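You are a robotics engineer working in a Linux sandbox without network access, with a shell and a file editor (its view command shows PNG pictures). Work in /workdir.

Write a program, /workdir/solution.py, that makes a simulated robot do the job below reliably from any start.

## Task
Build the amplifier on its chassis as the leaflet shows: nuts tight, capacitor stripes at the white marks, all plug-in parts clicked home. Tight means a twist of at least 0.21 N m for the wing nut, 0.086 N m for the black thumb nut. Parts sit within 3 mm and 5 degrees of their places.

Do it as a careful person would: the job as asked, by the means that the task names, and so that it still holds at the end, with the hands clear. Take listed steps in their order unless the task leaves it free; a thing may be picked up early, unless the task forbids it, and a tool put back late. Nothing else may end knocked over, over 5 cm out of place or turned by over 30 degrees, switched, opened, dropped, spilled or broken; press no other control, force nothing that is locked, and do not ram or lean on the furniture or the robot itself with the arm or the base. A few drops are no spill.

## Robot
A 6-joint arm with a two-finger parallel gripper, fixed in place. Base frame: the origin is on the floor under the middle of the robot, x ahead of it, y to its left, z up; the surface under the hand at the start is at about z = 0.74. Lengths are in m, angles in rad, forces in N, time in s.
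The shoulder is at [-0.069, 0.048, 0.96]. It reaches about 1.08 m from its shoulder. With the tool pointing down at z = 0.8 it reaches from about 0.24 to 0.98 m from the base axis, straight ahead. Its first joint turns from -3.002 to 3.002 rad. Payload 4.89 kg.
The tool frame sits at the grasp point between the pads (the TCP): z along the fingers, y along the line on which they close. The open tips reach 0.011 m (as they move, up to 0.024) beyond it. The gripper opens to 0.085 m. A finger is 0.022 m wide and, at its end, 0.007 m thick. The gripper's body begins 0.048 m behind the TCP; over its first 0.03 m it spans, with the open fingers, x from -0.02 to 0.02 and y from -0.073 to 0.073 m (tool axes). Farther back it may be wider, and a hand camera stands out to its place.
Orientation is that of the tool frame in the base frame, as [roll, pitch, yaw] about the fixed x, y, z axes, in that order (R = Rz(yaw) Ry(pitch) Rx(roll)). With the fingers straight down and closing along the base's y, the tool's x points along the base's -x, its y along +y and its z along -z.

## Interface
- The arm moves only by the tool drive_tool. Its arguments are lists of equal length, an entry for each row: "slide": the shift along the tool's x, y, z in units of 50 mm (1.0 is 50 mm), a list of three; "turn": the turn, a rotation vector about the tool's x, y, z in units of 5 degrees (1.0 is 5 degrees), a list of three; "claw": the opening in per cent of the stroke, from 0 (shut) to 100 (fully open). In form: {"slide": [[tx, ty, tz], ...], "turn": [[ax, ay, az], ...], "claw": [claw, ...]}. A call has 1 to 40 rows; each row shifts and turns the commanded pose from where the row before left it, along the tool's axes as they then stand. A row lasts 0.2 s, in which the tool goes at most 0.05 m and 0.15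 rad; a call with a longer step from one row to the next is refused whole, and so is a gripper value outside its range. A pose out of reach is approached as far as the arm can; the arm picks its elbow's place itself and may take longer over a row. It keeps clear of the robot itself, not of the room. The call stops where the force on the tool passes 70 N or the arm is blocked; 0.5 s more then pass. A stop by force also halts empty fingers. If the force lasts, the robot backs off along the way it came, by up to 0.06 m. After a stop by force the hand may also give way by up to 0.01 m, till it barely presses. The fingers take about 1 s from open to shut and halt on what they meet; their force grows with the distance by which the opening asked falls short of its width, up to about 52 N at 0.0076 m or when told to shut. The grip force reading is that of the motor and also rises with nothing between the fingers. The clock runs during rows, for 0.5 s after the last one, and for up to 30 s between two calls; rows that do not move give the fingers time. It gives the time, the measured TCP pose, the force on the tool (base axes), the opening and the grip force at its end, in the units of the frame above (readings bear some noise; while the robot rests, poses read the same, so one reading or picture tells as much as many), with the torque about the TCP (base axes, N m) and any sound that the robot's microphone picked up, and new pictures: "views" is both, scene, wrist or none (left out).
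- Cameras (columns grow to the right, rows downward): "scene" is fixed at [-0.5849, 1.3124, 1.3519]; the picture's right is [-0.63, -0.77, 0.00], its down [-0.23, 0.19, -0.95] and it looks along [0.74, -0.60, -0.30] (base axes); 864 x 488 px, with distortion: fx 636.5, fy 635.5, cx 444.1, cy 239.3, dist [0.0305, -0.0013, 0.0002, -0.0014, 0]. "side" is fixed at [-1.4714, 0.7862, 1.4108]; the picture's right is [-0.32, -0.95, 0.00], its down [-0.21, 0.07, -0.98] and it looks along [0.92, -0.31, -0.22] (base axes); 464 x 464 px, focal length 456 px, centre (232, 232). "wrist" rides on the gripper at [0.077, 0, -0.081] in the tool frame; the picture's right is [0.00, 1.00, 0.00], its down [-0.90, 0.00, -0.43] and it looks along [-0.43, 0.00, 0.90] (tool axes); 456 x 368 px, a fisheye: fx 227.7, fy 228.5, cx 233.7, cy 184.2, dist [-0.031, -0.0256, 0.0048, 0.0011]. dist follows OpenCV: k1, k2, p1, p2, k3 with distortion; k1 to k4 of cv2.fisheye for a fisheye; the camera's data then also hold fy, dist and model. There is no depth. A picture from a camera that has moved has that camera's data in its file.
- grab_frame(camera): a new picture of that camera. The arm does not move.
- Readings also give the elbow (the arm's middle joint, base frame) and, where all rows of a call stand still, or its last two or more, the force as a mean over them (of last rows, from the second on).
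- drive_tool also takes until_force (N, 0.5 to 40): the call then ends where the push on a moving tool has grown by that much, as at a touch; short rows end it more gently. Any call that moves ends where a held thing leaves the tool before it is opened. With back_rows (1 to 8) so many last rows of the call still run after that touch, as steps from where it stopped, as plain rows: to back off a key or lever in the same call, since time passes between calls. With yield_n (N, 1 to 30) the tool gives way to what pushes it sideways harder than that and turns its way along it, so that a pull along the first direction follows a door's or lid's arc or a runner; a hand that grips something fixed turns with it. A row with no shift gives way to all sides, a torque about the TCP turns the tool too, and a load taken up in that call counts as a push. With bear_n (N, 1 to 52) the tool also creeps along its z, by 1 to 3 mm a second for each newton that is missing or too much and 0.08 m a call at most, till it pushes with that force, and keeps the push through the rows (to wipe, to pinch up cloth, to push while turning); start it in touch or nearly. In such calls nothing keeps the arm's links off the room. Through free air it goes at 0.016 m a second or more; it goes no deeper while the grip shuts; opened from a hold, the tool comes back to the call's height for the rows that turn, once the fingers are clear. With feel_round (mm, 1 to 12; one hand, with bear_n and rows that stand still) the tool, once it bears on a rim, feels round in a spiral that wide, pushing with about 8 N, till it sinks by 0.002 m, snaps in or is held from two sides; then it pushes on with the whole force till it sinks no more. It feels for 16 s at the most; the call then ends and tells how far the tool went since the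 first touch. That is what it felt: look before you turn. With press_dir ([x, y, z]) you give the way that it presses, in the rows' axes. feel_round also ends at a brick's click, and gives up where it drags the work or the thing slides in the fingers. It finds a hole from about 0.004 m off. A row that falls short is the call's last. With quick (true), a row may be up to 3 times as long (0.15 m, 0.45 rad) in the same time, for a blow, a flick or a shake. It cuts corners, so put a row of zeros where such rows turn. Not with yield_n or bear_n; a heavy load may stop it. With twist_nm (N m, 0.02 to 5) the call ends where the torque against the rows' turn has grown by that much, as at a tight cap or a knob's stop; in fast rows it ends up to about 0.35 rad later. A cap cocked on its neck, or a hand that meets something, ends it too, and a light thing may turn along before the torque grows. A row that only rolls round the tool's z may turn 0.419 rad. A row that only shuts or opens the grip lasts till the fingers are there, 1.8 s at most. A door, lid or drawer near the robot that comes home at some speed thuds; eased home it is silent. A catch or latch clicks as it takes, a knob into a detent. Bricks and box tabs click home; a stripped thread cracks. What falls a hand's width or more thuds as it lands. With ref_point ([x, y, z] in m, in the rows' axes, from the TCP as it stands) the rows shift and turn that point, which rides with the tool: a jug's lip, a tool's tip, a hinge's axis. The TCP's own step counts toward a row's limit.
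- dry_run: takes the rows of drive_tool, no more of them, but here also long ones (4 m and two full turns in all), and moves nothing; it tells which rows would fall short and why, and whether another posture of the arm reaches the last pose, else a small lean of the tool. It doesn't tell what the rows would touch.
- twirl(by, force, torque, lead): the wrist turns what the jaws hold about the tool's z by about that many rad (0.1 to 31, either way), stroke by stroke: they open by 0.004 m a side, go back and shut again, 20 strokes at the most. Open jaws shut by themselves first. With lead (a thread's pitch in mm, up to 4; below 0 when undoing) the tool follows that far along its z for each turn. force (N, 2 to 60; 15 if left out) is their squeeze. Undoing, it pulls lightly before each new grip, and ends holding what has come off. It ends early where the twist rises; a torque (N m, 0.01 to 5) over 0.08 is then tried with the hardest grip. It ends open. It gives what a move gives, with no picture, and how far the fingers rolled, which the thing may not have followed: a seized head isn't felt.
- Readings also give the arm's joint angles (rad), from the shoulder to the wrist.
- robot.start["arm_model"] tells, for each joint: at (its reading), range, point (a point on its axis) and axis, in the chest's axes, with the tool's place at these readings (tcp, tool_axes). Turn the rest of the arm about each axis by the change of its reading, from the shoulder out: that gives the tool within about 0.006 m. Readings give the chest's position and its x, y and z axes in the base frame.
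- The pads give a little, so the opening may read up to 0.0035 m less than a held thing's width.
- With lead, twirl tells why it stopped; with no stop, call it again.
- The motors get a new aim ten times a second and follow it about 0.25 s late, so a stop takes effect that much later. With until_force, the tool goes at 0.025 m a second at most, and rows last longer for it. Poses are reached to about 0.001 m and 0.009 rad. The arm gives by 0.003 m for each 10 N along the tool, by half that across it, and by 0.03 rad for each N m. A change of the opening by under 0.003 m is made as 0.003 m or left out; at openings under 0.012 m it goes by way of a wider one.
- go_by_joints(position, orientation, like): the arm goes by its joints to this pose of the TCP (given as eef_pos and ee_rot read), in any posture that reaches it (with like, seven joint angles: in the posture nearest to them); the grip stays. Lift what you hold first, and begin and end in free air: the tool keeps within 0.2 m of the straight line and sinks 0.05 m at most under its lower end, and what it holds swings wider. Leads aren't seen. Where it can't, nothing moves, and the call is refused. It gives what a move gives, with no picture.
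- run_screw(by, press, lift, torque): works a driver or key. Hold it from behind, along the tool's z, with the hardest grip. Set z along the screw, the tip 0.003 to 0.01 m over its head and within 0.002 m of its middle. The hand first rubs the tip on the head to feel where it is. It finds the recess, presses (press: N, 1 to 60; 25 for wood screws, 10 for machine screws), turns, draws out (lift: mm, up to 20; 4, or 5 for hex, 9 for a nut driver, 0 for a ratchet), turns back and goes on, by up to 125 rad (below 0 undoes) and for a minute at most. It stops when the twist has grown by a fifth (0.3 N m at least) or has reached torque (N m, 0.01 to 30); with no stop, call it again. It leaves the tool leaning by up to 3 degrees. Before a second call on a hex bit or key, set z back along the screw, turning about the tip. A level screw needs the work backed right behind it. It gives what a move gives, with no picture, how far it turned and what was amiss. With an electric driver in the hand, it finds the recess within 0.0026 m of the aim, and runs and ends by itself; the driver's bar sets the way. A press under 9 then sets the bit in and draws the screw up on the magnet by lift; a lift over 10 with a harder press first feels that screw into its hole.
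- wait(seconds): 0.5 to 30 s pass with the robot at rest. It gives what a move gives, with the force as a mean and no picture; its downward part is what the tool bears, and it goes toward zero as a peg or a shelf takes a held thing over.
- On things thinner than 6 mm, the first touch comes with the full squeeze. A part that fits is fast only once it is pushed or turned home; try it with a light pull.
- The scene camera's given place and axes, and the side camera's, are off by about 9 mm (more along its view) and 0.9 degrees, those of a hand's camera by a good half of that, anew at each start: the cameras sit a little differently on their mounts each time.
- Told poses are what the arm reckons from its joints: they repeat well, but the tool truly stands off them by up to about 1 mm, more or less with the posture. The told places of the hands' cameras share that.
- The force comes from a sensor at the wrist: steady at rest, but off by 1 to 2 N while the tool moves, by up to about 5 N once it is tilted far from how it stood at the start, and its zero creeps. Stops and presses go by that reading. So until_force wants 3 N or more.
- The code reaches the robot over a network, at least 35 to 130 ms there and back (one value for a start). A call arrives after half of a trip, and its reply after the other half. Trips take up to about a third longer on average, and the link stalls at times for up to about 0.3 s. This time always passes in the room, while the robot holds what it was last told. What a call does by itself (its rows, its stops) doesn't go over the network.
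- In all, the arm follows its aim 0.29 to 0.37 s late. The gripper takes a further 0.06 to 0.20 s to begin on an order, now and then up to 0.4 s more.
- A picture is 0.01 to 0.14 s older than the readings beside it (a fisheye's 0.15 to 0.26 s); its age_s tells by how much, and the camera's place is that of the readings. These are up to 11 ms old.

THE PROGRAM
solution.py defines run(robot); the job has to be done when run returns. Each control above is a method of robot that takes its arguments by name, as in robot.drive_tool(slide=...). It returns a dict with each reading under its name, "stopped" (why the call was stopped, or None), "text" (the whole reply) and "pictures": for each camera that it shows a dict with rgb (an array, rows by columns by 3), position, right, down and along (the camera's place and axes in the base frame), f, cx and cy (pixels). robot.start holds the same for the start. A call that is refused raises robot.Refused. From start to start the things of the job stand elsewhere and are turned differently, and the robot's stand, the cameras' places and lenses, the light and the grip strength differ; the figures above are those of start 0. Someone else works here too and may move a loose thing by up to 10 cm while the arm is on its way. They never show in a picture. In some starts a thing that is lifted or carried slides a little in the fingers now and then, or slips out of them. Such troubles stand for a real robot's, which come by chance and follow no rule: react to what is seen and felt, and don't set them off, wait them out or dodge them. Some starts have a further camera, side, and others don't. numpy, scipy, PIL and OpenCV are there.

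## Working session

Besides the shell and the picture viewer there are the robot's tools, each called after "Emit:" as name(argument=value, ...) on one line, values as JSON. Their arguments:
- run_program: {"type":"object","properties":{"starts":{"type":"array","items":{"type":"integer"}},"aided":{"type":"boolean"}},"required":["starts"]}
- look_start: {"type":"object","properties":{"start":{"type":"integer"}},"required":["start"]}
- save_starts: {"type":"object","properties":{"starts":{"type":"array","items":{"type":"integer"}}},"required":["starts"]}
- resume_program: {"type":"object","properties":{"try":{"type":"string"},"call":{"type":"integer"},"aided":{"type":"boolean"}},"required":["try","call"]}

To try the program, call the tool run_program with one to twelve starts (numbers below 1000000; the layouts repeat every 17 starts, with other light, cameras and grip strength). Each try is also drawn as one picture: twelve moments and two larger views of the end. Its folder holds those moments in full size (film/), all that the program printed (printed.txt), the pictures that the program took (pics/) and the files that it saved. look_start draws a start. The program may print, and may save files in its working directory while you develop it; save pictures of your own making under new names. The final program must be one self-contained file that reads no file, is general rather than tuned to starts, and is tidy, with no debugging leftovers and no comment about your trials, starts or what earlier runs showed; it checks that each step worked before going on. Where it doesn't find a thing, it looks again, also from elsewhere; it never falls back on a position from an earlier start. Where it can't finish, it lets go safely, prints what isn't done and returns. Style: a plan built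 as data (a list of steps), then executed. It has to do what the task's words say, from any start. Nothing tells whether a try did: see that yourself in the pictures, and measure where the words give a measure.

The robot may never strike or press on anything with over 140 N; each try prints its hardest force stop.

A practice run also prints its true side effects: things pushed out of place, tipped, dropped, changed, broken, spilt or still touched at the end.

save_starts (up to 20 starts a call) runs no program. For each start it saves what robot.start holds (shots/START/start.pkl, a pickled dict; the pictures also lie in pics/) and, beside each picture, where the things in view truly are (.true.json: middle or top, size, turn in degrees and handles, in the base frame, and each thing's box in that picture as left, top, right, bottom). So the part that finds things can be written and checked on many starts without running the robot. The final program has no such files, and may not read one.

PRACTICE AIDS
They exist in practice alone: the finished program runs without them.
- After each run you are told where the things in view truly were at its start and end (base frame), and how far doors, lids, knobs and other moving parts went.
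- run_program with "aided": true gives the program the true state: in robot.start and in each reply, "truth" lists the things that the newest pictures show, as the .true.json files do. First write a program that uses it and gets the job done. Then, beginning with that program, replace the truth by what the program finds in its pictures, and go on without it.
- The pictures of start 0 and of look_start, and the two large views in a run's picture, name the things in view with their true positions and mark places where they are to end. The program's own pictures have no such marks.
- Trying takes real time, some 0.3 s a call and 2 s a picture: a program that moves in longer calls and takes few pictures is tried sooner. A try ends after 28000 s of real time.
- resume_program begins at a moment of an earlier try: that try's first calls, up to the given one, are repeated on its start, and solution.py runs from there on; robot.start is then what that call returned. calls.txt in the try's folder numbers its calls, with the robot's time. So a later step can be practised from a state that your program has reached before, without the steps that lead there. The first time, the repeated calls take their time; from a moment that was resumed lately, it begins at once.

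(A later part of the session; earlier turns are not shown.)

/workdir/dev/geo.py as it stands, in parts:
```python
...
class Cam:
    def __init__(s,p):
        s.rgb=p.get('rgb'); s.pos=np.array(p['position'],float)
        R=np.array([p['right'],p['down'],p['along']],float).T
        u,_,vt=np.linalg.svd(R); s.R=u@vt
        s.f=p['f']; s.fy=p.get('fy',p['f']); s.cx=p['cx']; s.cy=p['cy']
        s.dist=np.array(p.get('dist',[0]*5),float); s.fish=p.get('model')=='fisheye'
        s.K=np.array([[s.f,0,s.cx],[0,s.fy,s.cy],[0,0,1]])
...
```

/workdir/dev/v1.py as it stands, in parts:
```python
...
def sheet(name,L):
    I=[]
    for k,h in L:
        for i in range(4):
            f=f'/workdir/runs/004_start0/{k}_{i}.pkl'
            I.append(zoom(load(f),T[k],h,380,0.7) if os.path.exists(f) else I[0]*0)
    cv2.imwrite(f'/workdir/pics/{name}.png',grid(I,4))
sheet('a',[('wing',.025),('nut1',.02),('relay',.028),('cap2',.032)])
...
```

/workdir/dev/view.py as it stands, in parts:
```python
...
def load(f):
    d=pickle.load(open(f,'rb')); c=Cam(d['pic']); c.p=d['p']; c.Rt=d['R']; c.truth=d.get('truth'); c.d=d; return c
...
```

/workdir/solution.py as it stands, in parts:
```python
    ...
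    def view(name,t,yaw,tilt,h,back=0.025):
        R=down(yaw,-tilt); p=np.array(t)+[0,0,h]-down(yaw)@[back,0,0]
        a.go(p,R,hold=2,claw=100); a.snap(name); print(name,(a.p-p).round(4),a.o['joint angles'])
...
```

View /workdir/pics/a.png

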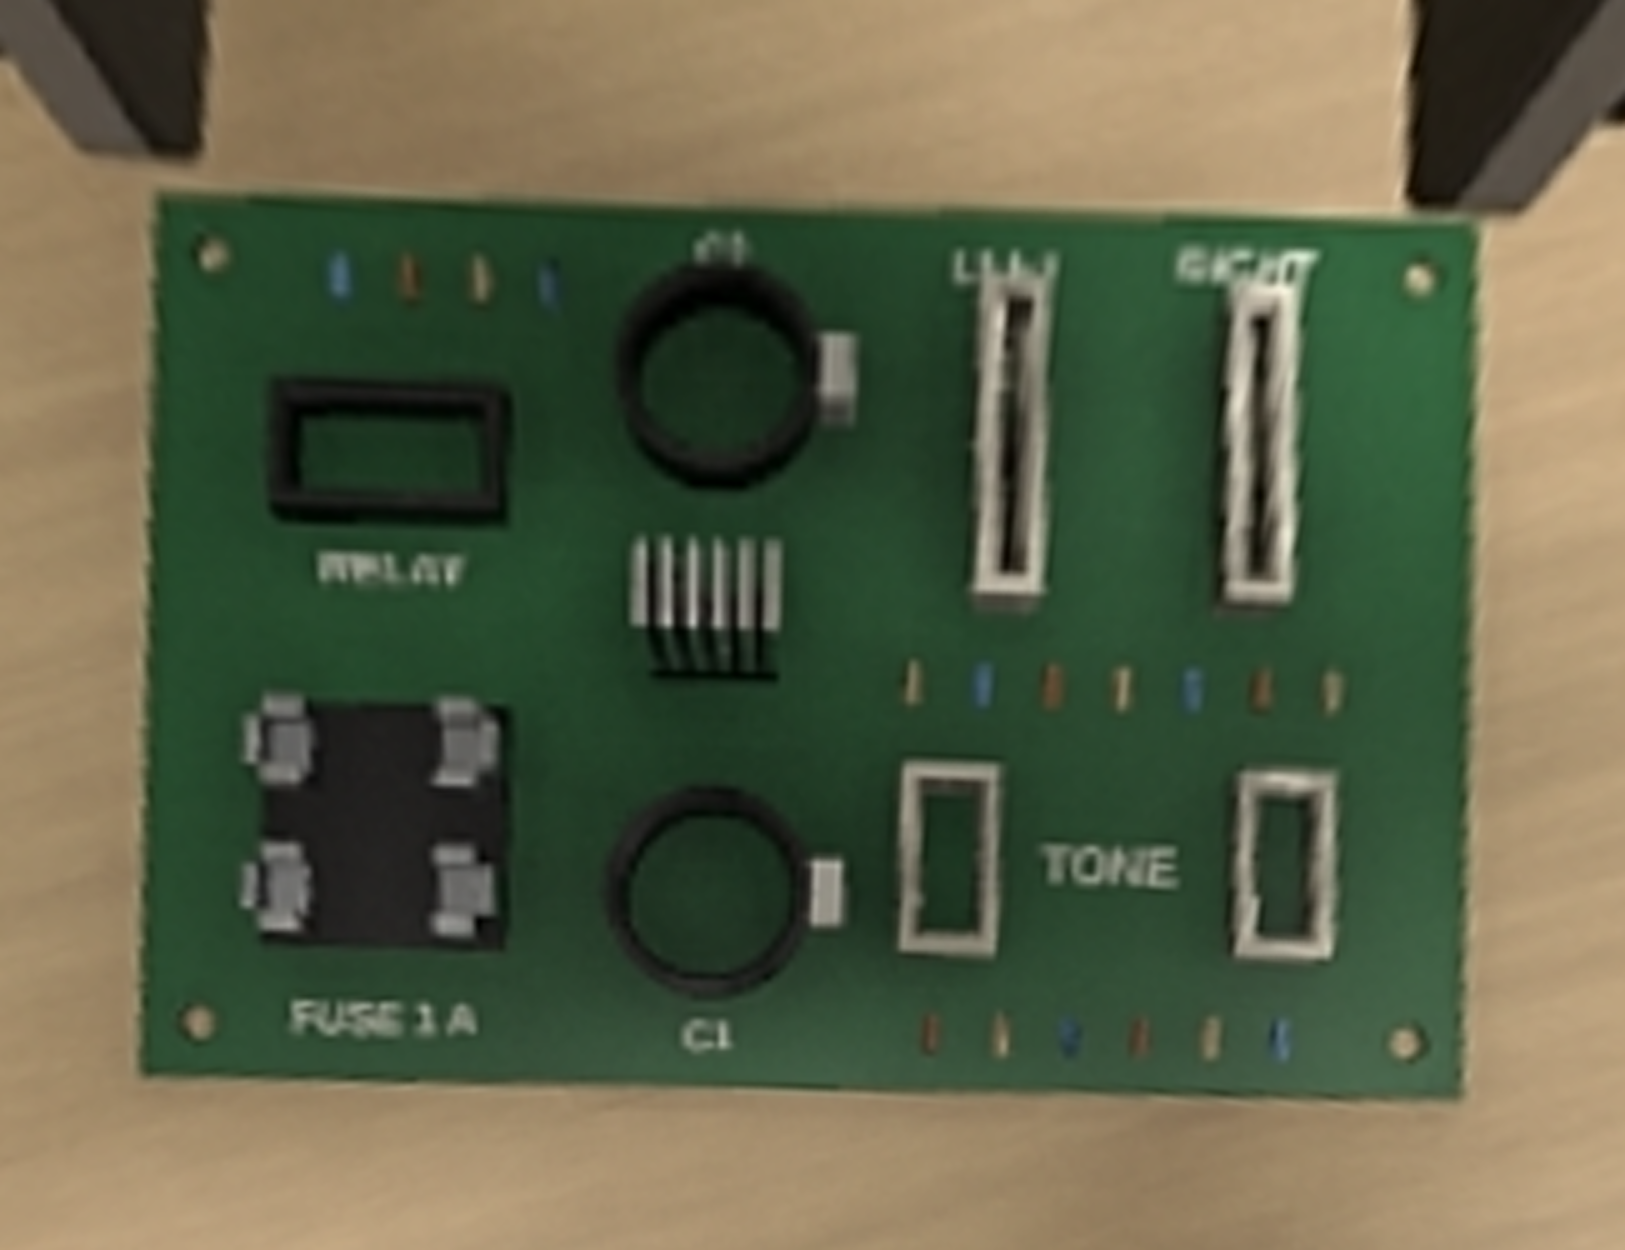

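```bash
mkdir -p /workdir/src; cd /workdir/src; cat > p00_head.py <<'EOF'
"""Builds the stereo amplifier on its chassis, in the order of its leaflet.

Every part has a small solid model. The models are fitted to the hand camera's pictures to find
the parts, and they serve to plan grips and ways that are free. The job is the list PLAN.
"""
import itertools
import math
from dataclasses import dataclass, field

import cv2
import numpy as np
from scipy.spatial.transform import Rotation

MM = 0.001
DEG = math.pi / 180
X, Y, Z = np.eye(3)


# ---------------------------------------------------------------- poses (4 x 4 matrices)

def shift(x=0.0, y=0.0, z=0.0):
    pose = np.eye(4)
    pose[:3, 3] = x, y, z
    return pose


def turn(vector):
    pose = np.eye(4)
    pose[:3, :3] = Rotation.from_rotvec(vector).as_matrix()
    return pose


def nudge(six):
    """The pose for a shift (three numbers) and a rotation vector (three more)."""
    return shift(*six[:3]) @ turn(six[3:])


def as_six(pose):
    return np.r_[pose[:3, 3], Rotation.from_matrix(pose[:3, :3]).as_rotvec()]


def inverse(pose):
    back = np.eye(4)
    back[:3, :3] = pose[:3, :3].T
    back[:3, 3] = -pose[:3, 3] @ pose[:3, :3]
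    return back


def carry(pose, points):
    return np.asarray(points) @ pose[:3, :3].T + pose[:3, 3]


def place_of(pose):
    return pose[:3, 3]


def turned_about(pose, point, vector):
    return shift(*point) @ turn(vector) @ shift(*-np.asarray(point)) @ pose


def heading(vector):
    return math.atan2(vector[1], vector[0])


def length(vector):
    return float(np.linalg.norm(vector))


def unit(vectors):
    return vectors / np.maximum(np.linalg.norm(vectors, axis=-1, keepdims=True), 1e-12)


def wrapped(angle):
    return (angle + math.pi) % math.tau - math.pi
EOF
cat > p10_solid.py <<'EOF'
# ---------------------------------------------------------------- solid models

# Colour under neutral light, and how far highlights may stray from it.
PAINTS = {
    'bench': ((182, 156, 118), 10), 'hand': ((35, 33, 30), 15), 'wood': ((160, 125, 85), 10),
    'chassis': ((100, 113, 122), 12), 'brass': ((135, 110, 45), 25), 'steel': ((140, 138, 134), 45),
    'black': ((38, 37, 36), 16), 'white': ((205, 200, 188), 20), 'grey': ((112, 112, 110), 18),
    'green': ((38, 105, 58), 10), 'blue': ((38, 72, 140), 12), 'navy': ((30, 32, 58), 14),
    'red': ((135, 35, 35), 12), 'yellow': ((200, 160, 42), 14), 'orange': ((180, 85, 28), 18),
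}
PAINT_NAMES = list(PAINTS)
COLOURS = np.array([colour for colour, _ in PAINTS.values()], float)
GLOSS = np.array([gloss for _, gloss in PAINTS.values()], float)
BENCH, HAND = PAINT_NAMES.index('bench'), PAINT_NAMES.index('hand')


class Circle:
    def __init__(self, radius):
        self.radius = radius
        self.corners = radius * np.array([[math.cos(a), math.sin(a)]
                                          for a in np.arange(12) * math.tau / 12])

    def crossing(self, start, ways):
        """Where rays enter and leave, with the normal and the number of the side at the entry."""
        a, b = np.maximum((ways ** 2).sum(1), 1e-12), ways @ start
        square = b * b - a * (start @ start - self.radius ** 2)
        root = np.sqrt(np.maximum(square, 0))
        enter = np.where(square > 0, (-b - root) / a, 1e3)
        leave = np.where(square > 0, (-b + root) / a, -1e3)
        normal = (start + ways * enter[:, None]) / self.radius
        return enter, leave, normal, np.zeros(len(ways), int)

    def rim(self, spacing):
        count = max(8, int(math.tau * self.radius / spacing))
        angles = (np.arange(count) + 0.5) * math.tau / count
        out = np.c_[np.cos(angles), np.sin(angles)]
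        return self.radius * out, out @ [[0, 1], [-1, 0]]

    def uprights(self, eye):
        spread = math.acos(min(1.0, self.radius / max(length(eye), 1e-9)))
        angles = heading(eye) + np.array([-spread, spread])
        return self.radius * np.c_[np.cos(angles), np.sin(angles)]

    def distance(self, points):
        return np.hypot(points[:, 0], points[:, 1]) - self.radius


class Polygon:
    """Convex, with its corners counter-clockwise."""

    def __init__(self, corners):
        self.corners = np.array(corners, float)
        self.sides = np.roll(self.corners, -1, 0) - self.corners
        self.normals = unit(self.sides) @ [[0, -1], [1, 0]]
        self.offsets = (self.normals * self.corners).sum(1)

    def crossing(self, start, ways):
        slope = ways @ self.normals.T
        t = (self.offsets - self.normals @ start) / np.where(np.abs(slope) < 1e-9, 1e-9, slope)
        entries = np.where(slope <= -1e-9, t, -1e3)
        side = entries.argmax(1)
        return entries.max(1), np.where(slope > -1e-9, t, 1e3).min(1), self.normals[side], side

    def rim(self, spacing):
        points, ways = [], []
        for corner, side in zip(self.corners, self.sides):
            count = max(1, int(length(side) / spacing))
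            points.append(corner + np.outer((np.arange(count) + 0.5) / count, side))
            ways.append(np.tile(unit(side), (count, 1)))
        return np.vstack(points), np.vstack(ways)

    def uprights(self, eye):
        return self.corners

    def distance(self, points):
        return (points @ self.normals.T - self.offsets).max(1)


def outline(size):
    """From millimetres: a diameter, a rectangle's two sides, or a list of corners."""
    if np.ndim(size) == 0:
        return Circle(size * MM / 2)
    if np.ndim(size) == 1:
        return Polygon(np.array([[-1, -1], [1, -1], [1, 1], [-1, 1]]) * size * MM / 2)
    return Polygon(np.array(size) * MM)


class Solid:
    """An outline drawn out along one axis from span[0] to span[1] (mm), perhaps with a bore."""

    def __init__(self, paint, size, span, at=(0, 0), bore=None, axis=2, sharp=True):
        self.paint = PAINT_NAMES.index(paint)
        self.outline = outline(size)
        self.bore = None if bore is None else outline(bore)
        self.low, self.high = span[0] * MM, span[1] * MM
        self.axes = np.roll(np.eye(3), 2 - axis, 0)
        self.origin = np.array([at[0], at[1], 0]) * MM
        self.sharp = sharp
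        self.corners = self.outward(self.drawn_out(self.outline.corners, (self.low, self.high)))
        self.middle = (self.corners.min(0) + self.corners.max(0)) / 2
        self.radius = np.linalg.norm(self.corners - self.middle, axis=1).max() * 1.04

    @staticmethod
    def drawn_out(points, heights):
        return np.vstack([np.c_[points, np.full(len(points), h)] for h in heights])

    def inward(self, points):
        return points @ self.axes.T - self.origin

    def outward(self, points):
        return (points + self.origin) @ self.axes

    def cast(self, eye, ways):
        """For each ray: the depth of its hit (inf for none), the normal and the face's number."""
        start, ways = self.inward(eye), ways @ self.axes.T
        rise = np.where(np.abs(ways[:, 2]) < 1e-9, 1e-9, ways[:, 2])
        ends = np.array([(self.low - start[2]) / rise, (self.high - start[2]) / rise])
        enter, leave, normal, side = self.outline.crossing(start[:2], ways[:, :2])
        on_end = ends.min(0) > enter
        depth, leave = np.maximum(enter, ends.min(0)), np.minimum(leave, ends.max(0))
        normal = np.where(on_end[:, None], np.outer(-np.sign(rise), Z), np.c_[normal, 0 * rise])
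        face = np.where(on_end, 0, 2 + side)
        if self.bore is not None:
            first, last, _, _ = self.bore.crossing(start[:2], ways[:, :2])
            inside = (first <= depth) & (depth < last)
            depth, face = np.where(inside, last, depth), np.where(inside, 1, face)
            normal[inside] = 0
        return np.where((depth < leave) & (depth > 0), depth, np.inf), normal @ self.axes, face

    def edges(self, eye, spacing):
        """Points on the edges that may show from the eye, and the edges' directions."""
        points, ways = [], []
        for shape in filter(None, (self.outline, self.bore)):
            rim, along = shape.rim(spacing)
            points.append(self.drawn_out(rim, (self.low, self.high)))
            ways.append(self.drawn_out(along, (0, 0)))
        count = int((self.high - self.low) / spacing)
        if count:
            heights = self.low + (np.arange(count) + 0.5) / count * (self.high - self.low)
            points.append(self.drawn_out(self.outline.uprights(self.inward(eye)[:2]), heights))
            ways.append(np.tile(Z, (len(points[-1]), 1)))
        return self.outward(np.vstack(points)), np.vstack(ways) @ self.axes

    def distance(self, points):
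        local = self.inward(points)
        across = self.outline.distance(local[:, :2])
        if self.bore is not None:
            across = np.maximum(across, -self.bore.distance(local[:, :2]))
        along = np.maximum(self.low - local[:, 2], local[:, 2] - self.high)
        return (np.hypot(np.maximum(across, 0), np.maximum(along, 0))
                + np.minimum(np.maximum(across, along), 0))


def trace(scene, eye, ways):
    """Casts rays into a list of (solids, pose): depth, paint, face number and normal of each."""
    depth = np.full(len(ways), np.inf)
    paint, face = np.full(len(ways), BENCH), np.zeros(len(ways), int)
    normal = np.tile(Z, (len(ways), 1))
    number = 0
    for solids, pose in scene:
        start, local = carry(inverse(pose), eye), ways @ pose[:3, :3]
        for solid in solids:
            number += 16
            towards = solid.middle - start
            near = np.flatnonzero((local @ towards) ** 2 > towards @ towards - solid.radius ** 2)
            if len(near):
                t, out, side = solid.cast(start, local[near])
                first = t < depth[near] - 1e-6
                hit = near[first]
                depth[hit], paint[hit], face[hit] = t[first], solid.paint, number + side[first]
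                normal[hit] = out[first] @ pose[:3, :3].T
    return depth, paint, face, normal
EOF
cat > p20_fit.py <<'EOF'
# ---------------------------------------------------------------- pictures

class Lens:
    """What all pictures of the hand camera share: where it truly sits, and the light's colour."""

    def __init__(self):
        self.error = np.eye(4)
        self.tint = np.ones(3)
        self.blur = 0.8


class View:
    """A picture of the hand camera."""

    def __init__(self, picture, lens, gap):
        self.lens, self.gap = lens, gap
        self.raw = np.asarray(picture['rgb'])
        self.focal = np.array([picture['f'], picture.get('fy', picture['f'])])
        self.centre = np.array([picture['cx'], picture['cy']])
        self.bend = np.r_[np.asarray(picture['dist'])[3::-1], 1.0]
        axes = np.array([picture[name] for name in ('right', 'down', 'along')], float).T
        self.told = shift(*picture['position'])
        self.told[:3, :3] = Rotation.from_matrix(axes).as_matrix()
        self.tool = self.told @ inverse(CAMERA_IN_TOOL)
        self.images = {}

    @property
    def pose(self):
        return self.told @ self.lens.error

    @property
    def eye(self):
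        return place_of(self.pose)

    def image(self, scale=1):
        """The picture in neutral light, smoothed for reading it at every scale-th pixel."""
        if scale not in self.images:
            sigma = math.hypot(0.45, 0.8 * math.sqrt(scale ** 2 - 1))
            self.images[scale] = cv2.GaussianBlur(self.raw.astype(np.float32), (0, 0), sigma)
        return self.images[scale] / self.lens.tint.astype(np.float32)

    def project(self, local):
        radius = np.hypot(local[..., 0], local[..., 1])
        angle = np.arctan2(radius, local[..., 2])
        bent = angle * np.polyval(self.bend, np.minimum(angle, 1.4) ** 2) / np.maximum(radius, 1e-9)
        return self.centre + self.focal * local[..., :2] * bent[..., None]

    def pixels(self, points):
        return self.project(carry(inverse(self.pose), points))

    def rays(self, pixels):
        flat = (pixels - self.centre) / self.focal
        bent = angle = np.maximum(np.linalg.norm(flat, axis=-1, keepdims=True), 1e-9)
        for _ in range(6):
            angle = bent / np.polyval(self.bend, np.minimum(angle, 1.4) ** 2)
        return np.concatenate([flat / bent * np.sin(angle), np.cos(angle)], -1) @ self.pose[:3, :3].T

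    def on_level(self, pixels, height):
        ways = self.rays(np.asarray(pixels, float))
        return self.eye + ways * (height - self.eye[2]) / np.minimum(ways[..., 2:], -1e-3)

    def shows(self, pixels, margin=5):
        """Which pixels lie in the lens's circle and clear of the gripper's body."""
        rows, columns = self.raw.shape[:2]
        u, v = pixels[..., 0], pixels[..., 1]
        aside = np.abs(u - self.centre[0])
        return ((np.minimum(u, v) > margin) & (u < columns - margin) & (v < rows - 45 - margin)
                & (np.linalg.norm(pixels - self.centre, axis=-1) < 0.96 * self.focal[0] - margin)
                & ((v < 268 - margin) | (aside < 1050 * self.gap - 5)))

    def sample(self, pixels, scale=1):
        grid = pixels.astype(np.float32)
        return cv2.remap(self.image(scale), grid[..., 0], grid[..., 1], cv2.INTER_CUBIC,
                         borderMode=cv2.BORDER_REPLICATE)


# ---------------------------------------------------------------- fitting models to pictures

TAPS = np.arange(-3.0, 3.1)
FINE_TAPS = np.arange(-4.75, 4.8, 0.5)
GRAIN = 3.0


def shaded(paint, normal):
    return COLOURS[paint] * (0.68 + 0.32 * np.maximum(normal[..., 2:], 0))


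class Edges:
    """How well a view bears out a model's edges, for each shift across each of them.

    The colours across an edge are taken as a Gaussian process around the model's colours, which
    lets every face vary in shade and gloss. The evidence is its odds against an arbitrary picture.
    """

    def __init__(self, view, solids, pose, around=(), scale=1, reach=3, spacing=3.5, spread=1):
        self.view = view
        eye = view.eye
        step = spacing * scale * length(place_of(pose) - eye) / view.focal[0]
        found = [s.edges(carry(inverse(pose), eye), step) for s in solids if s.sharp]
        points, ways = np.vstack([f[0] for f in found]), np.vstack([f[1] for f in found])
        self.step, self.all_points = step, points
        world = carry(pose, points)
        pixels = view.pixels(world)
        along = view.pixels(carry(pose, points + ways * MM)) - pixels
        across = unit(along) @ [[0, 1], [-1, 0]]
        scene = [(solids, pose), (finger_solids(view.gap), view.tool), *around]
        far = np.linalg.norm(world - eye, axis=1)
        keep = np.flatnonzero(view.shows(pixels) & (np.linalg.norm(along, axis=1) * far > 0.07))
        keep = keep[trace(scene, eye, unit(world[keep] - eye))[0] > far[keep] - 0.3 * MM]
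        taps = pixels[keep, None] + across[keep, None] * FINE_TAPS[:, None] * scale
        _, paint, face, normal = trace(scene, eye, view.rays(taps.reshape(-1, 2)))
        paint, face = paint.reshape(-1, len(FINE_TAPS)), face.reshape(-1, len(FINE_TAPS))
        colour = shaded(paint, normal.reshape(*paint.shape, 3))
        half = len(FINE_TAPS) // 2
        good = (face[:, half - 1] != face[:, half]) & ~(paint[:, 3:-3] == HAND).any(1)
        self.kept = keep = keep[good]
        self.points, self.pixels, self.across = points[keep], pixels[keep], across[keep]
        self.shifts = np.arange(-reach, reach + 0.1, 0.5) * scale
        self.scale = scale
        self.evidence = np.zeros((0, len(self.shifts)))
        if len(keep):
            self.evidence = self.weigh(colour[good], paint[good], face[good], reach, spread)

    def weigh(self, colour, paint, face, reach, spread):
        blur = np.exp(-0.5 * ((TAPS[:, None] - FINE_TAPS) / (self.view.lens.blur * spread)) ** 2)
        blur /= blur.sum(1, keepdims=True)
        apart = np.abs(FINE_TAPS[:, None] - FINE_TAPS)
        alike = (face[:, :, None] == face[:, None, :]) * np.exp(-0.5 * (apart / 12) ** 2)
        size = 3 * len(TAPS)
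        cover = np.eye(size) * GRAIN ** 2 + np.kron(blur @ alike @ blur.T, np.eye(3) * 7 ** 2)
        for change in (0.3 * colour, np.repeat(GLOSS[paint][..., None], 3, -1)):
            effect = np.einsum('tf,nfc->ntcf', blur, change).reshape(len(colour), size, -1)
            cover += effect @ alike @ effect.transpose(0, 2, 1)
        anything = np.eye(size) * GRAIN ** 2 + np.kron(blur @ np.exp(-apart / 25) @ blur.T,
                                                       55 ** 2 + np.eye(3) * 22 ** 2)
        offsets = np.arange(TAPS[0] - reach, TAPS[-1] + reach + 0.1, 0.5) * self.scale
        line = self.view.sample(self.pixels[:, None] + self.across[:, None] * offsets[:, None],
                                self.scale)
        windows = np.arange(len(self.shifts))[:, None] + 2 * np.arange(len(TAPS))
        seen = line[:, windows].reshape(len(colour), len(self.shifts), size)

        def likelihood(error, covariance):
            misfit = ((error @ np.linalg.inv(covariance)) * error).sum(-1)
            return (-0.5 * (8 + size) * np.log1p(misfit / 8)
                    - 0.5 * np.linalg.slogdet(covariance)[1][..., None])

        expected = (blur @ colour).reshape(len(colour), 1, size)
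        return (likelihood(seen - expected, cover)
                - likelihood(seen - np.tile(0.7 * COLOURS[BENCH], len(TAPS)), anything))

    def support(self, shifts):
        """The bounded evidence of every edge point at these shifts (points along the last axis)."""
        index = np.rint((shifts - self.shifts[0]) / (0.5 * self.scale)).astype(int)
        index = np.clip(index, 0, len(self.shifts) - 1)
        return np.tanh(self.evidence / 8)[np.arange(len(self.evidence)), index]

    def score(self):
        return float(self.support(np.zeros(len(self.evidence))).sum() / (len(self.evidence) + 3))

    def best_slide(self):
        """The shift of the whole model in the picture that fits best, and its score."""
        steps = self.shifts[::2]
        slides = np.array([s for s in itertools.product(steps, steps) if length(s) <= steps[-1]])
        scores = self.support(slides @ self.across.T).sum(1) / (len(self.evidence) + 3)
        return slides[scores.argmax()], float(scores.max())

    def matches(self, predicted, slack):
        """The likeliest shift of each edge point near the predicted one, and its weight."""
        rows = np.arange(len(self.evidence))
        pull = 0.5 * ((self.shifts - predicted[:, None]) / (slack * self.scale)) ** 2
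        best = np.clip((self.evidence - pull).argmax(1), 1, len(self.shifts) - 2)
        before, peak, after = (self.evidence[rows, best + k] for k in (-1, 0, 1))
        bend = np.maximum(2 * peak - before - after, 1e-6)
        within = np.clip((after - before) / (2 * bend), -1, 1)
        weight = bend / (bend + 1.5) / (1 + np.exp(-np.clip(peak / 2, -20, 20)))
        return self.shifts[best] + within * 0.5 * self.scale, weight * (np.abs(within) < 1)

    def predicted(self, camera_from_model):
        moved = self.view.project(carry(camera_from_model, self.points)) - self.pixels
        return (moved * self.across).sum(1)


def settle(edge_sets, poses_for, leeway, values=None):
    """The values for which poses_for(values), one pose of the model in each view's camera frame,
    fits the edges best. leeway is how far each value is expected to lie from zero."""
    leeway = np.asarray(leeway, float)
    values = np.zeros(len(leeway)) if values is None else values

    def predict(trial):
        return [e.predicted(pose) for e, pose in zip(edge_sets, poses_for(trial))]

    scale = np.concatenate([np.full(len(e.points), e.scale) for e in edge_sets])
    base = np.concatenate(predict(values))
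    slopes = np.array([(np.concatenate(predict(values + 1e-5 * axis)) - base) / 1e-5
                       for axis in np.eye(len(values))]).T / scale[:, None]
    for slack in (2.0, 1.2, 0.8, 0.5, 0.4, 0.4):
        predicted = predict(values)
        found = [e.matches(p, slack) for e, p in zip(edge_sets, predicted)]
        error = (np.concatenate([f[0] for f in found]) - np.concatenate(predicted)) / scale
        weight = np.concatenate([f[1] for f in found]) / (1 + (error / slack) ** 2) / 0.6 ** 2
        normal = slopes.T @ (slopes * weight[:, None]) + np.diag(leeway ** -2)
        values = values + np.linalg.solve(normal, slopes.T @ (weight * error) - values / leeway ** 2)
    return values
EOF
cat > p05_hand.py <<'EOF'
# ---------------------------------------------------------------- the gripper's shape

STROKE = 0.085
FINGER_LINK = 0.05715
CAMERA_IN_TOOL = shift(0.0774, 0.0, -0.0814) @ turn(-25.5 * DEG * Y) @ turn(90 * DEG * Z)


def link_angle(gap):
    return math.asin(gap / 2 / FINGER_LINK - 0.096)


def tip_depth(gap):
    """How far the finger tips reach beyond the TCP at this opening."""
    return 0.011 + FINGER_LINK * (math.cos(link_angle(gap)) - math.cos(link_angle(STROKE)))


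def finger_solids(gap):
    tip, half = tip_depth(gap) / MM, gap / 2 / MM
    return [Solid('hand', size, span, (0, side * (half + size[1] / 2)))
            for side in (-1, 1)
            for size, span in (((22, 7.5), (tip - 38, tip)), ((16, 13), (tip - 38, tip - 14)),
                               ((28, 32), (tip - 80, tip - 40)))]
EOF
cat > /workdir/dev/lib.py <<'EOF'
"""loads the source parts into one namespace"""
import glob as _g, pickle, sys, os, time, json
for _f in sorted(_g.glob('/workdir/src/p*.py')):
    exec(compile(open(_f).read(),_f,'exec'))
np.set_printoptions(precision=4,suppress=True,linewidth=170)
def loadv(f,lens,gap=0.085):
    d=pickle.load(open(f,'rb')); v=View(d['pic'],lens,d.get('gap',gap)); v.d=d; v.name=os.path.basename(f)[:-4]; return v
def grid(T,k):
    T=list(T); h=max(t.shape[0] for t in T); w=max(t.shape[1] for t in T)
    T=[np.pad(t,((0,h-t.shape[0]),(0,w-t.shape[1]),(0,0))) for t in T]
    while len(T)%k: T.append(T[0]*0)
    return np.vstack([np.hstack(T[i:i+k]) for i in range(0,len(T),k)])
def overlay(v,solids,pose,around=(),size=420,gamma=.75,box=None,label=None,dots=True):
    e=Edges(v,solids,pose,around,spacing=1.3)
    px=e.pixels if len(e.pixels) else v.pixels(place_of(pose))[None]
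    c=(px.min(0)+px.max(0))/2; h=(px.max(0)-px.min(0)).max()/2+10
    if box is not None: c,h=box
    k=size/(2*h); M=np.array([[k,0,size/2-k*c[0]],[0,k,size/2-k*c[1]]])
    im=cv2.warpAffine(v.raw[...,::-1].copy(),M,(size,size),flags=cv2.INTER_CUBIC)
    im=(255*(im/255.)**gamma).astype(np.uint8)
    if len(e.pixels) and dots:
        s=e.support(np.zeros(len(e.pixels)))
        for p,q in zip(e.pixels,s):
            cv2.circle(im,tuple(int(a) for a in np.rint((M@np.r_[p,1])*8)),6,(0,255,0) if q>.2 else (0,255,255) if q>-.2 else (255,0,255),-1,cv2.LINE_AA,3)
    cv2.putText(im,f'{label or getattr(v,"name","")} {e.score():.2f}',(3,14),0,.5,(255,255,255),1,cv2.LINE_AA)
    return im
def save(name,im): cv2.imwrite(f'/workdir/pics/{name}.png',im)
def fitdims(build,dims,views,pose,lens,fixed=(),cam=False,posedof=(1,1,0,0,0,1),iters=((2,4),(1,3),(1,2),(1,2)),perview=0.0003,around=(),sig=2.0):
    """dims: dict of mm values. Fits dims, pose and optionally the mount."""
    names=[k for k in dims if k not in fixed]; dims=dict(dims); nv=len(views); off=np.zeros((nv,3))
    for scale,reach in iters:
        S=build(**dims); E=[];J=[]
        pert=[build(**{**dims,k:dims[k]+1e-4}) for k in names]
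        for vi,v in enumerate(views):
            P=shift(*off[vi])@pose
            e=Edges(v,S,P,around,scale=scale,reach=reach,spacing=3.137); 
            if not len(e.points): continue
            C=inverse(v.pose)@P; eye=carry(inverse(P),v.eye); cols=[]
            for Sp in pert:
                pts=np.vstack([s.edges(eye,e.step)[0] for s in Sp if s.sharp])
                if len(pts)!=len(e.all_points): cols.append(np.zeros(len(e.points))); continue
                cols.append(((v.project(carry(C,pts[e.kept]))-e.pixels)*e.across).sum(1)/1e-4)
            for a in np.eye(6): cols.append(e.predicted(inverse(v.pose)@turned_about(shift(*a[:3]*1e-6)@P,place_of(P),a[3:]*1e-6))/1e-6)
            for a in np.eye(6): cols.append(e.predicted(inverse(v.pose@nudge(a*1e-6))@P)/1e-6)
            B=np.zeros((len(e.points),3*nv))
            for k in range(3): B[:,3*vi+k]=cols[len(names)+k]
            E.append(e); J.append(np.c_[np.array(cols).T,B])
        lee=np.r_[np.full(len(names),sig),np.array(posedof)*[.01,.01,.01,.1,.1,.1]+1e-9,(np.array([.005]*3+[.02]*3) if cam else np.full(6,1e-9)),np.full(3*nv,perview+1e-9)]
        x=np.zeros(len(lee)); JJ=np.vstack(J); x0=np.r_[np.zeros(len(names)+12),off.ravel()]
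        for slack in (2,1.2,.8,.5,.4,.4):
            F=[e.matches(j@x,slack) for e,j in zip(E,J)]
            r=(np.concatenate([f[0] for f in F])-JJ@x); w=np.concatenate([f[1] for f in F])/(1+(r/slack/scale)**2)/(.6*scale)**2
            N=JJ.T@(JJ*w[:,None])+np.diag(lee**-2.); x=x+np.linalg.solve(N,JJ.T@(w*r)-(x+x0)/lee**2)
        n=len(names)
        for k,d in zip(names,x): dims[k]+=d
        pose=turned_about(shift(*x[n:n+3])@pose,place_of(pose)+x[n:n+3],x[n+3:n+6]); lens.error=lens.error@nudge(x[n+6:n+12]); off+=x[n+12:].reshape(-1,3)
    sd=np.sqrt(np.diag(np.linalg.inv(N)))
    print('rms',np.sqrt((w*r*r).sum()/w.sum()).round(3),'score',np.mean([e.score() for e in E]).round(2),'pose',as_six(pose),'mount',as_six(lens.error),'off sd mm',off.std(0)*1000)
    print(', '.join(f'{k}={dims[k]:.2f}'+(f'(±{s:.1f})' if s>.15 else '') for k,s in zip(names,sd)))
    return dims,pose,off
EOF
cat > /workdir/dev/m_board.py <<'EOF'
from lib import *
r='/workdir/runs/005_start0/'
lens=Lens(); V=[loadv(f,lens) for f in sorted(_g.glob(r+'b_*.pkl'))] if 0 else None
import glob
V=[loadv(f,lens) for f in sorted(glob.glob(r+'b_*.pkl'))]
def build(**d):
    g=type('o',(),d); t=g.t
    S=[Solid('green',(g.L,g.W),(0,t))]
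    S+=[Solid('bench',g.hd,(t-.02,t+.02),(sx*g.hx,sy*g.hy)) for sx in(-1,1) for sy in(-1,1)]
    for y in (g.cy1,g.cy2):
        S+=[Solid('black',g.co,(t,g.ch),(g.cx,y),bore=g.ci),Solid('white',(g.mw,g.ml),(t,g.mh),(g.mx,y))]
    S+=[Solid('steel',(g.kw,g.kl),(t,g.kh),(g.kx,g.ky))]
    S+=[Solid('black',(g.rw,g.rl),(t,g.rh),(g.rx,g.ry),bore=(g.riw,g.ril))]
    S+=[Solid('black',(g.fw,g.fl),(t,g.fh),(g.fx,g.fy))]
    S+=[Solid('steel',(g.pw,g.pl),(g.fh,g.ph),(g.fx+sx*g.px,g.fy+sy*g.py+k*g.pd)) for sx in(-1,1) for sy in(-1,1) for k in (-1,1)]
    S+=[Solid('white',(g.sw,g.sl),(t,g.sh),(x,g.sy),bore=(g.siw,g.sil)) for x in (g.sx1,g.sx2)]
    S+=[Solid('white',(g.tw,g.tl),(t,g.th),(x,g.ty),bore=(g.tiw,g.til)) for x in (g.tx1,g.tx2)]
    return S
dims=dict(L=210,W=140,t=2,hd=5,hx=96,hy=61,cx=-15,cy1=40,cy2=-40,co=32,ci=26,ch=9,mw=5,ml=10,mh=9,mx=3,kw=21,kl=14,kh=26,kx=-15,ky=0,rw=36,rl=20,rh=8,rx=-66,ry=29,riw=30,ril=14,
 fw=39,fl=39,fh=5,fx=-66,fy=-30,pw=6,pl=2,ph=14,px=13,py=11,pd=4.2,sw=9,sl=47,sh=11,sx1=31,sx2=69,sy=30,siw=3,sil=41,tw=15,tl=29,th=9,tx1=23,tx2=74,ty=-34,tiw=9,til=23)
pose=shift(.842,.391,.74)@turn(-62.5*DEG*Z)
t0=time.time()
_,pose,_=fitdims(build,dims,V,pose,lens,fixed=list(dims),cam=True,iters=((3,5),(2,4),(2,3)),perview=0)
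print(time.time()-t0)
dims,pose,off=fitdims(build,dims,V,pose,lens,cam=True,iters=((1.5,3),(1,3),(1,3),(1,2),(1,2)),fixed=('t',),posedof=(1,1,1,0,0,1))
print(np.c_[off*1000].round(2))
pickle.dump((dims,pose,lens.error),open('board0.pkl','wb'))
k=[i for i,v in enumerate(V) if v.name in('b_2','b_t0','b_13','b_t2')]
save('a',grid([overlay(V[i],build(**dims),shift(*off[i])@pose,size=900) for i in k],2))
EOF
cd /workdir/dev; python3 m_board.py
```

```text
rms 0.64 score 0.4 pose [ 0.8409  0.3897  0.74   -0.      0.     -1.0906] mount [-0.0014  0.0013  0.0028 -0.0014 -0.0003 -0.0103] off sd mm [0. 0. 0.]

2.253199338912964
rms 0.23 score 0.51 pose [ 0.8411  0.3894  0.7404 -0.      0.     -1.0925] mount [-0.0013  0.0014  0.0033 -0.0007 -0.0005 -0.0092] off sd mm [0.1428 0.126  0.1914]
L=209.48(±0.2), W=139.55(±0.2), hd=5.07, hx=95.90, hy=60.88, cx=-14.93, cy1=40.07, cy2=-39.88, co=31.80, ci=25.92, ch=9.96, mw=4.81, ml=9.93, mh=10.00, mx=3.12, kw=19.81, kl=11.82, kh=25.50, kx=-14.93, ky=0.15, rw=35.87, rl=19.84, rh=7.91, rx=-65.97, ry=28.13, riw=30.02, ril=14.04, fw=37.71, fl=37.83, fh=5.04, fx=-65.94, fy=-29.91, pw=5.78, pl=2.77, ph=12.43, px=13.04, py=11.02, pd=5.11, sw=9.97, sl=47.90, sh=10.00, sx1=30.06, sx2=68.04, sy=30.12, siw=4.08, sil=42.64(±0.2), tw=14.90, tl=28.89, th=7.04, tx1=22.05, tx2=74.00, ty=-33.87, tiw=9.07, til=23.12
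[[-0.02  0.   -0.12]
 [-0.21 -0.19 -0.05]
 [-0.05 -0.07  0.2 ]
 [-0.11  0.11  0.2 ]
 [-0.07  0.09 -0.04]
 [-0.05  0.16 -0.02]
 [ 0.17 -0.12  0.12]
 [ 0.17 -0.07  0.24]
 [ 0.3   0.05  0.09]
 [ 0.29  0.07  0.41]
 [-0.09 -0.15 -0.4 ]
 [-0.01  0.15  0.05]
 [-0.14 -0.09  0.12]
 [-0.13  0.08  0.01]
 [ 0.16  0.04  0.  ]
 [-0.08 -0.05  0.04]
 [-0.11 -0.17 -0.27]
 [-0.1   0.06  0.09]
 [ 0.13 -0.29 -0.38]
 [ 0.07  0.07 -0.01]
 [ 0.04  0.16 -0.06]
 [-0.16  0.15 -0.23]]
```

View /workdir/pics/a.png

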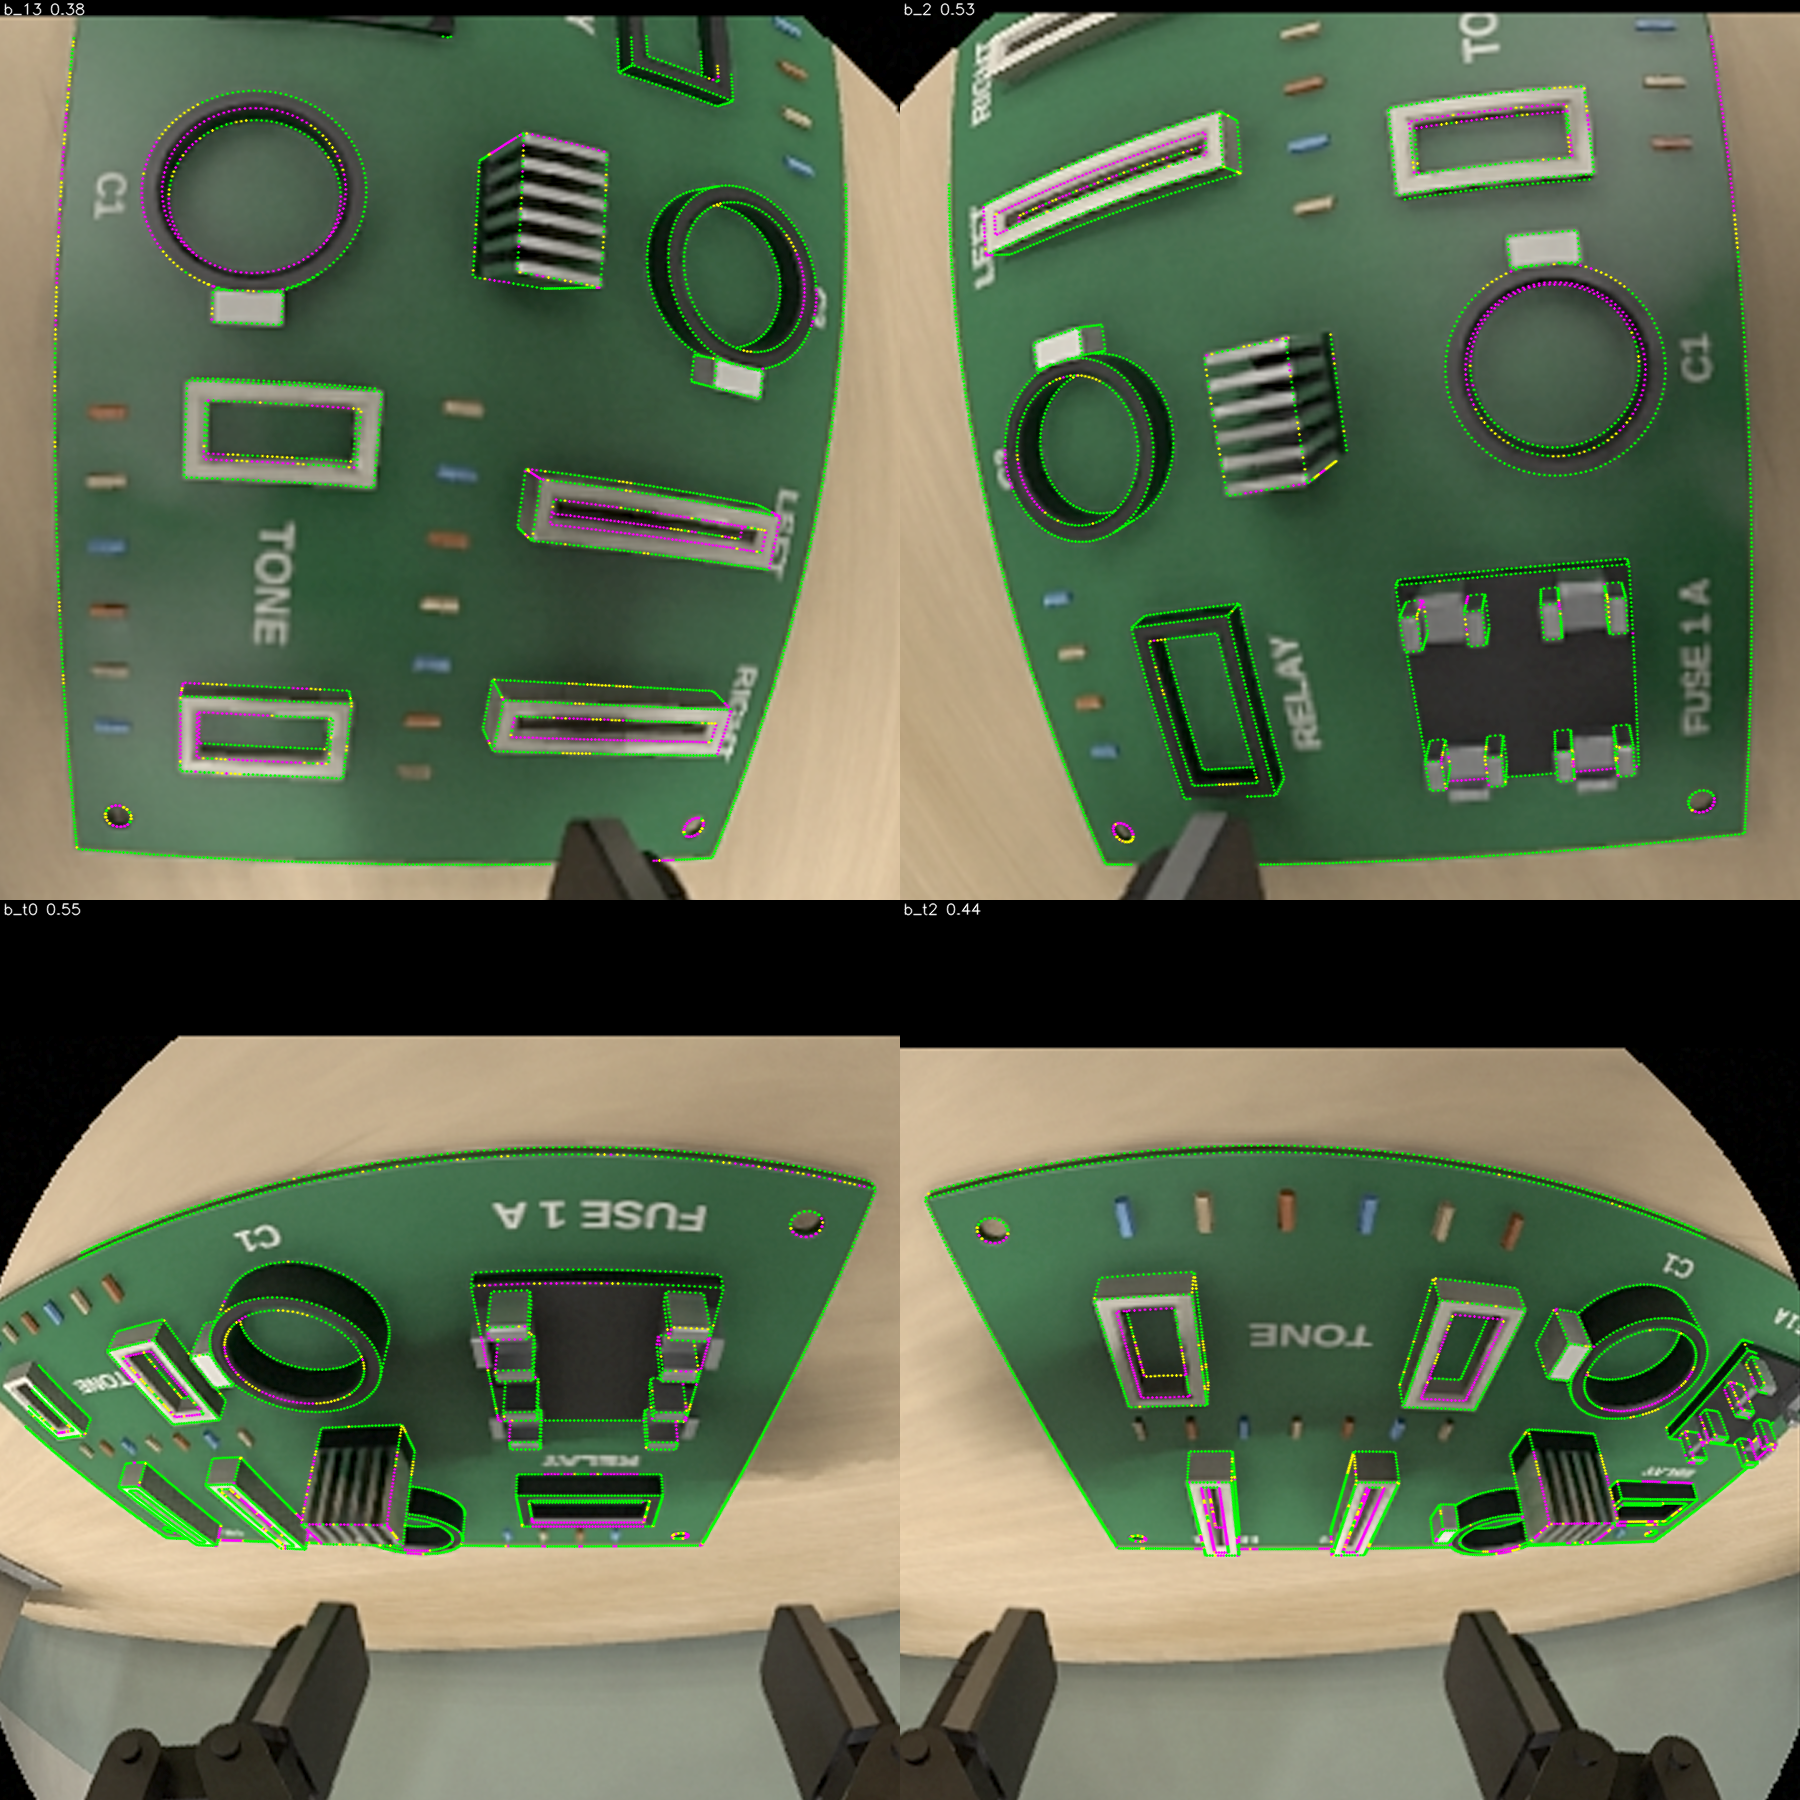

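```bash
cd /workdir/dev; cat >> lib.py <<'EOF'
def ortho(v,pose,hx,hy,res,z=0):
    Xg,Yg=np.meshgrid(np.arange(-hx,hx,res),-np.arange(-hy,hy,res)-res*0)
    m=v.pixels(carry(pose,np.stack([Xg,Yg,Xg*0+z],-1))).astype(np.float32)
    return cv2.remap(v.raw[...,::-1].copy(),m[...,0],m[...,1],cv2.INTER_CUBIC)
def G(d): return type('o',(),d)
EOF
cat > t.py <<'EOF'
from lib import *
r='/workdir/runs/005_start0/'
lens=Lens(); lens.error=pickle.load(open('board0.pkl','rb'))[2]
v=loadv(r+'c_a.pkl',lens)
P=shift(.51,.47,.74)@turn(-45*DEG*Z)
save('a',ortho(v,P,.2,.125,.00033,0.003)); print(carry(inverse(P),v.eye))
EOF
python3 t.py
```

```text
[ 0.0017 -0.0493  0.2844]
```

View /workdir/pics/a.png

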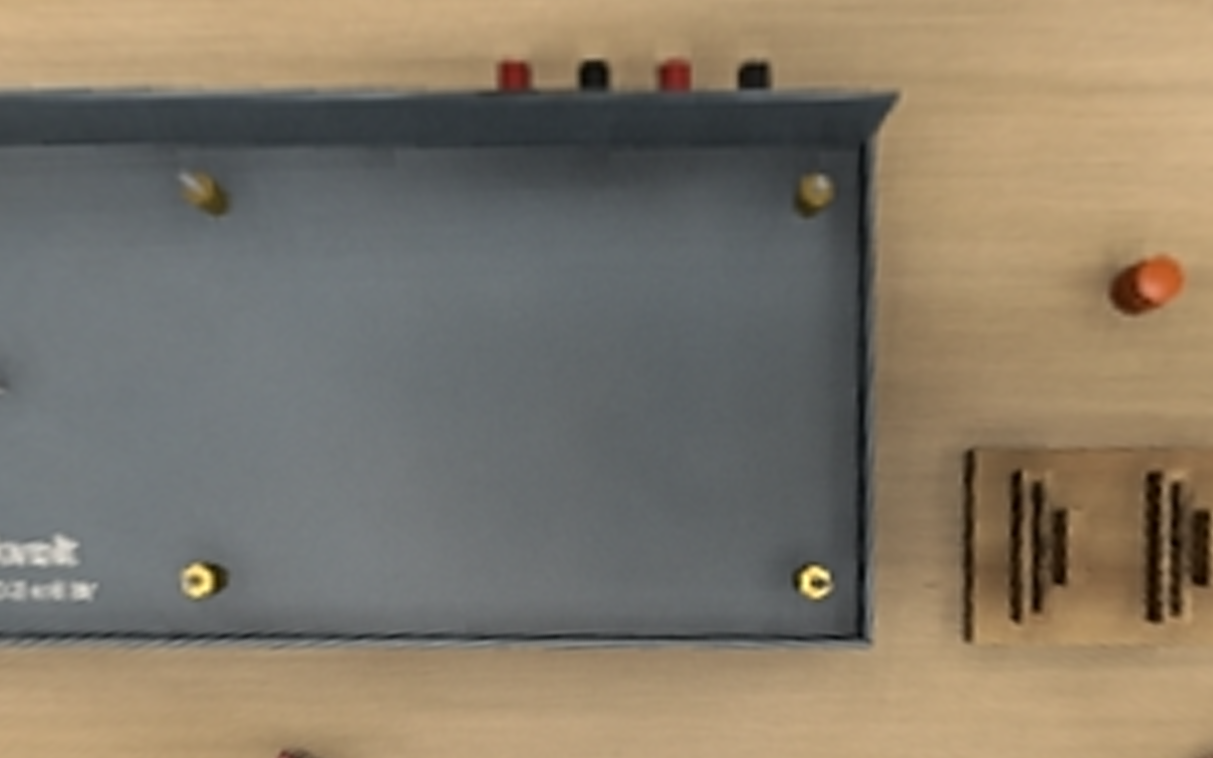

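```bash
cd /workdir/dev; cat > m_ch.py <<'EOF'
from lib import *
import glob
r='/workdir/runs/005_start0/'
lens=Lens(); lens.error=pickle.load(open('board0.pkl','rb'))[2]
V=[loadv(f,lens) for f in sorted(glob.glob(r+'c_*.pkl'))]
def hexa(d): return [(d/2/np.cos(np.pi/6)*np.cos(a),d/2/np.cos(np.pi/6)*np.sin(a)) for a in np.arange(6)*np.pi/3+HEX]
HEX=0
def build(**d):
    g=G(d)
    S=[Solid('chassis',(g.L-1,g.W-1),(0,g.t),sharp=False),Solid('chassis',(g.L,g.W),(0,g.h),bore=(g.L-2*g.w,g.W-2*g.w)),Solid('chassis',(g.L,g.w),(0,g.H),(0,g.W/2-g.w/2))]
    for sx in(-1,1):
        for sy in(-1,1):
            at=(g.bx+sx*g.hx,g.by+sy*g.hy)
            S+=[Solid('brass',g.sd,(g.t,g.sh),at),Solid('steel',g.pd if sx!=sy else g.qd,(g.sh,g.ph if sx!=sy else g.qh),at)]
    S+=[Solid('steel',g.bd,(g.t,g.bh),(g.tx,g.ty))]
    S+=[Solid(c,g.ud,(g.W/2,g.uy),(g.uz,g.ux+k*g.us),axis=1) for k,c in enumerate(('red','black','red','black'))]
    return S
dims=dict(L=330,W=165,t=3,h=14,w=2,H=40,bx=48,by=0,hx=96,hy=61,sd=10.5,sh=16,pd=4,qd=4,ph=26,qh=22,bd=4,bh=54,tx=-118,ty=0,ud=9,uy=96,uz=27,ux=53,us=24)
pose=shift(.51,.47,.74)@turn(-45*DEG*Z)@shift(-.08,-.0035)
dims,pose,off=fitdims(build,dims,V,pose,lens,iters=((4,4),(3,4),(2,4),(2,3),(1.5,3),(1,3),(1,3),(1,2)),sig=3,fixed=('hx','hy'))
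pickle.dump((dims,pose),open('ch0.pkl','wb'))
k=[i for i,v in enumerate(V) if v.name in('c_t0','c_t2','c_1','c_14')]
save('a',grid([overlay(V[i],build(**dims),shift(*off[i])@pose,size=800) for i in k],2))
EOF
python3 m_ch.py
```

```text
rms 0.217 score 0.68 pose [ 0.4514  0.5219  0.74   -0.      0.     -0.788 ] mount [-0.0013  0.0014  0.0033 -0.0007 -0.0005 -0.0092] off sd mm [0.1585 0.2374 0.2286]
L=323.98, W=163.56, t=8.06, h=17.22, w=2.69, H=39.38, bx=47.09, by=0.14, sd=9.30, sh=19.84, pd=3.25, qd=3.45, ph=28.23, qh=26.15, bd=5.59, bh=52.55(±0.2), tx=-118.13, ty=-0.06, ud=9.65, uy=94.14, uz=27.62, ux=50.08, us=24.01
```

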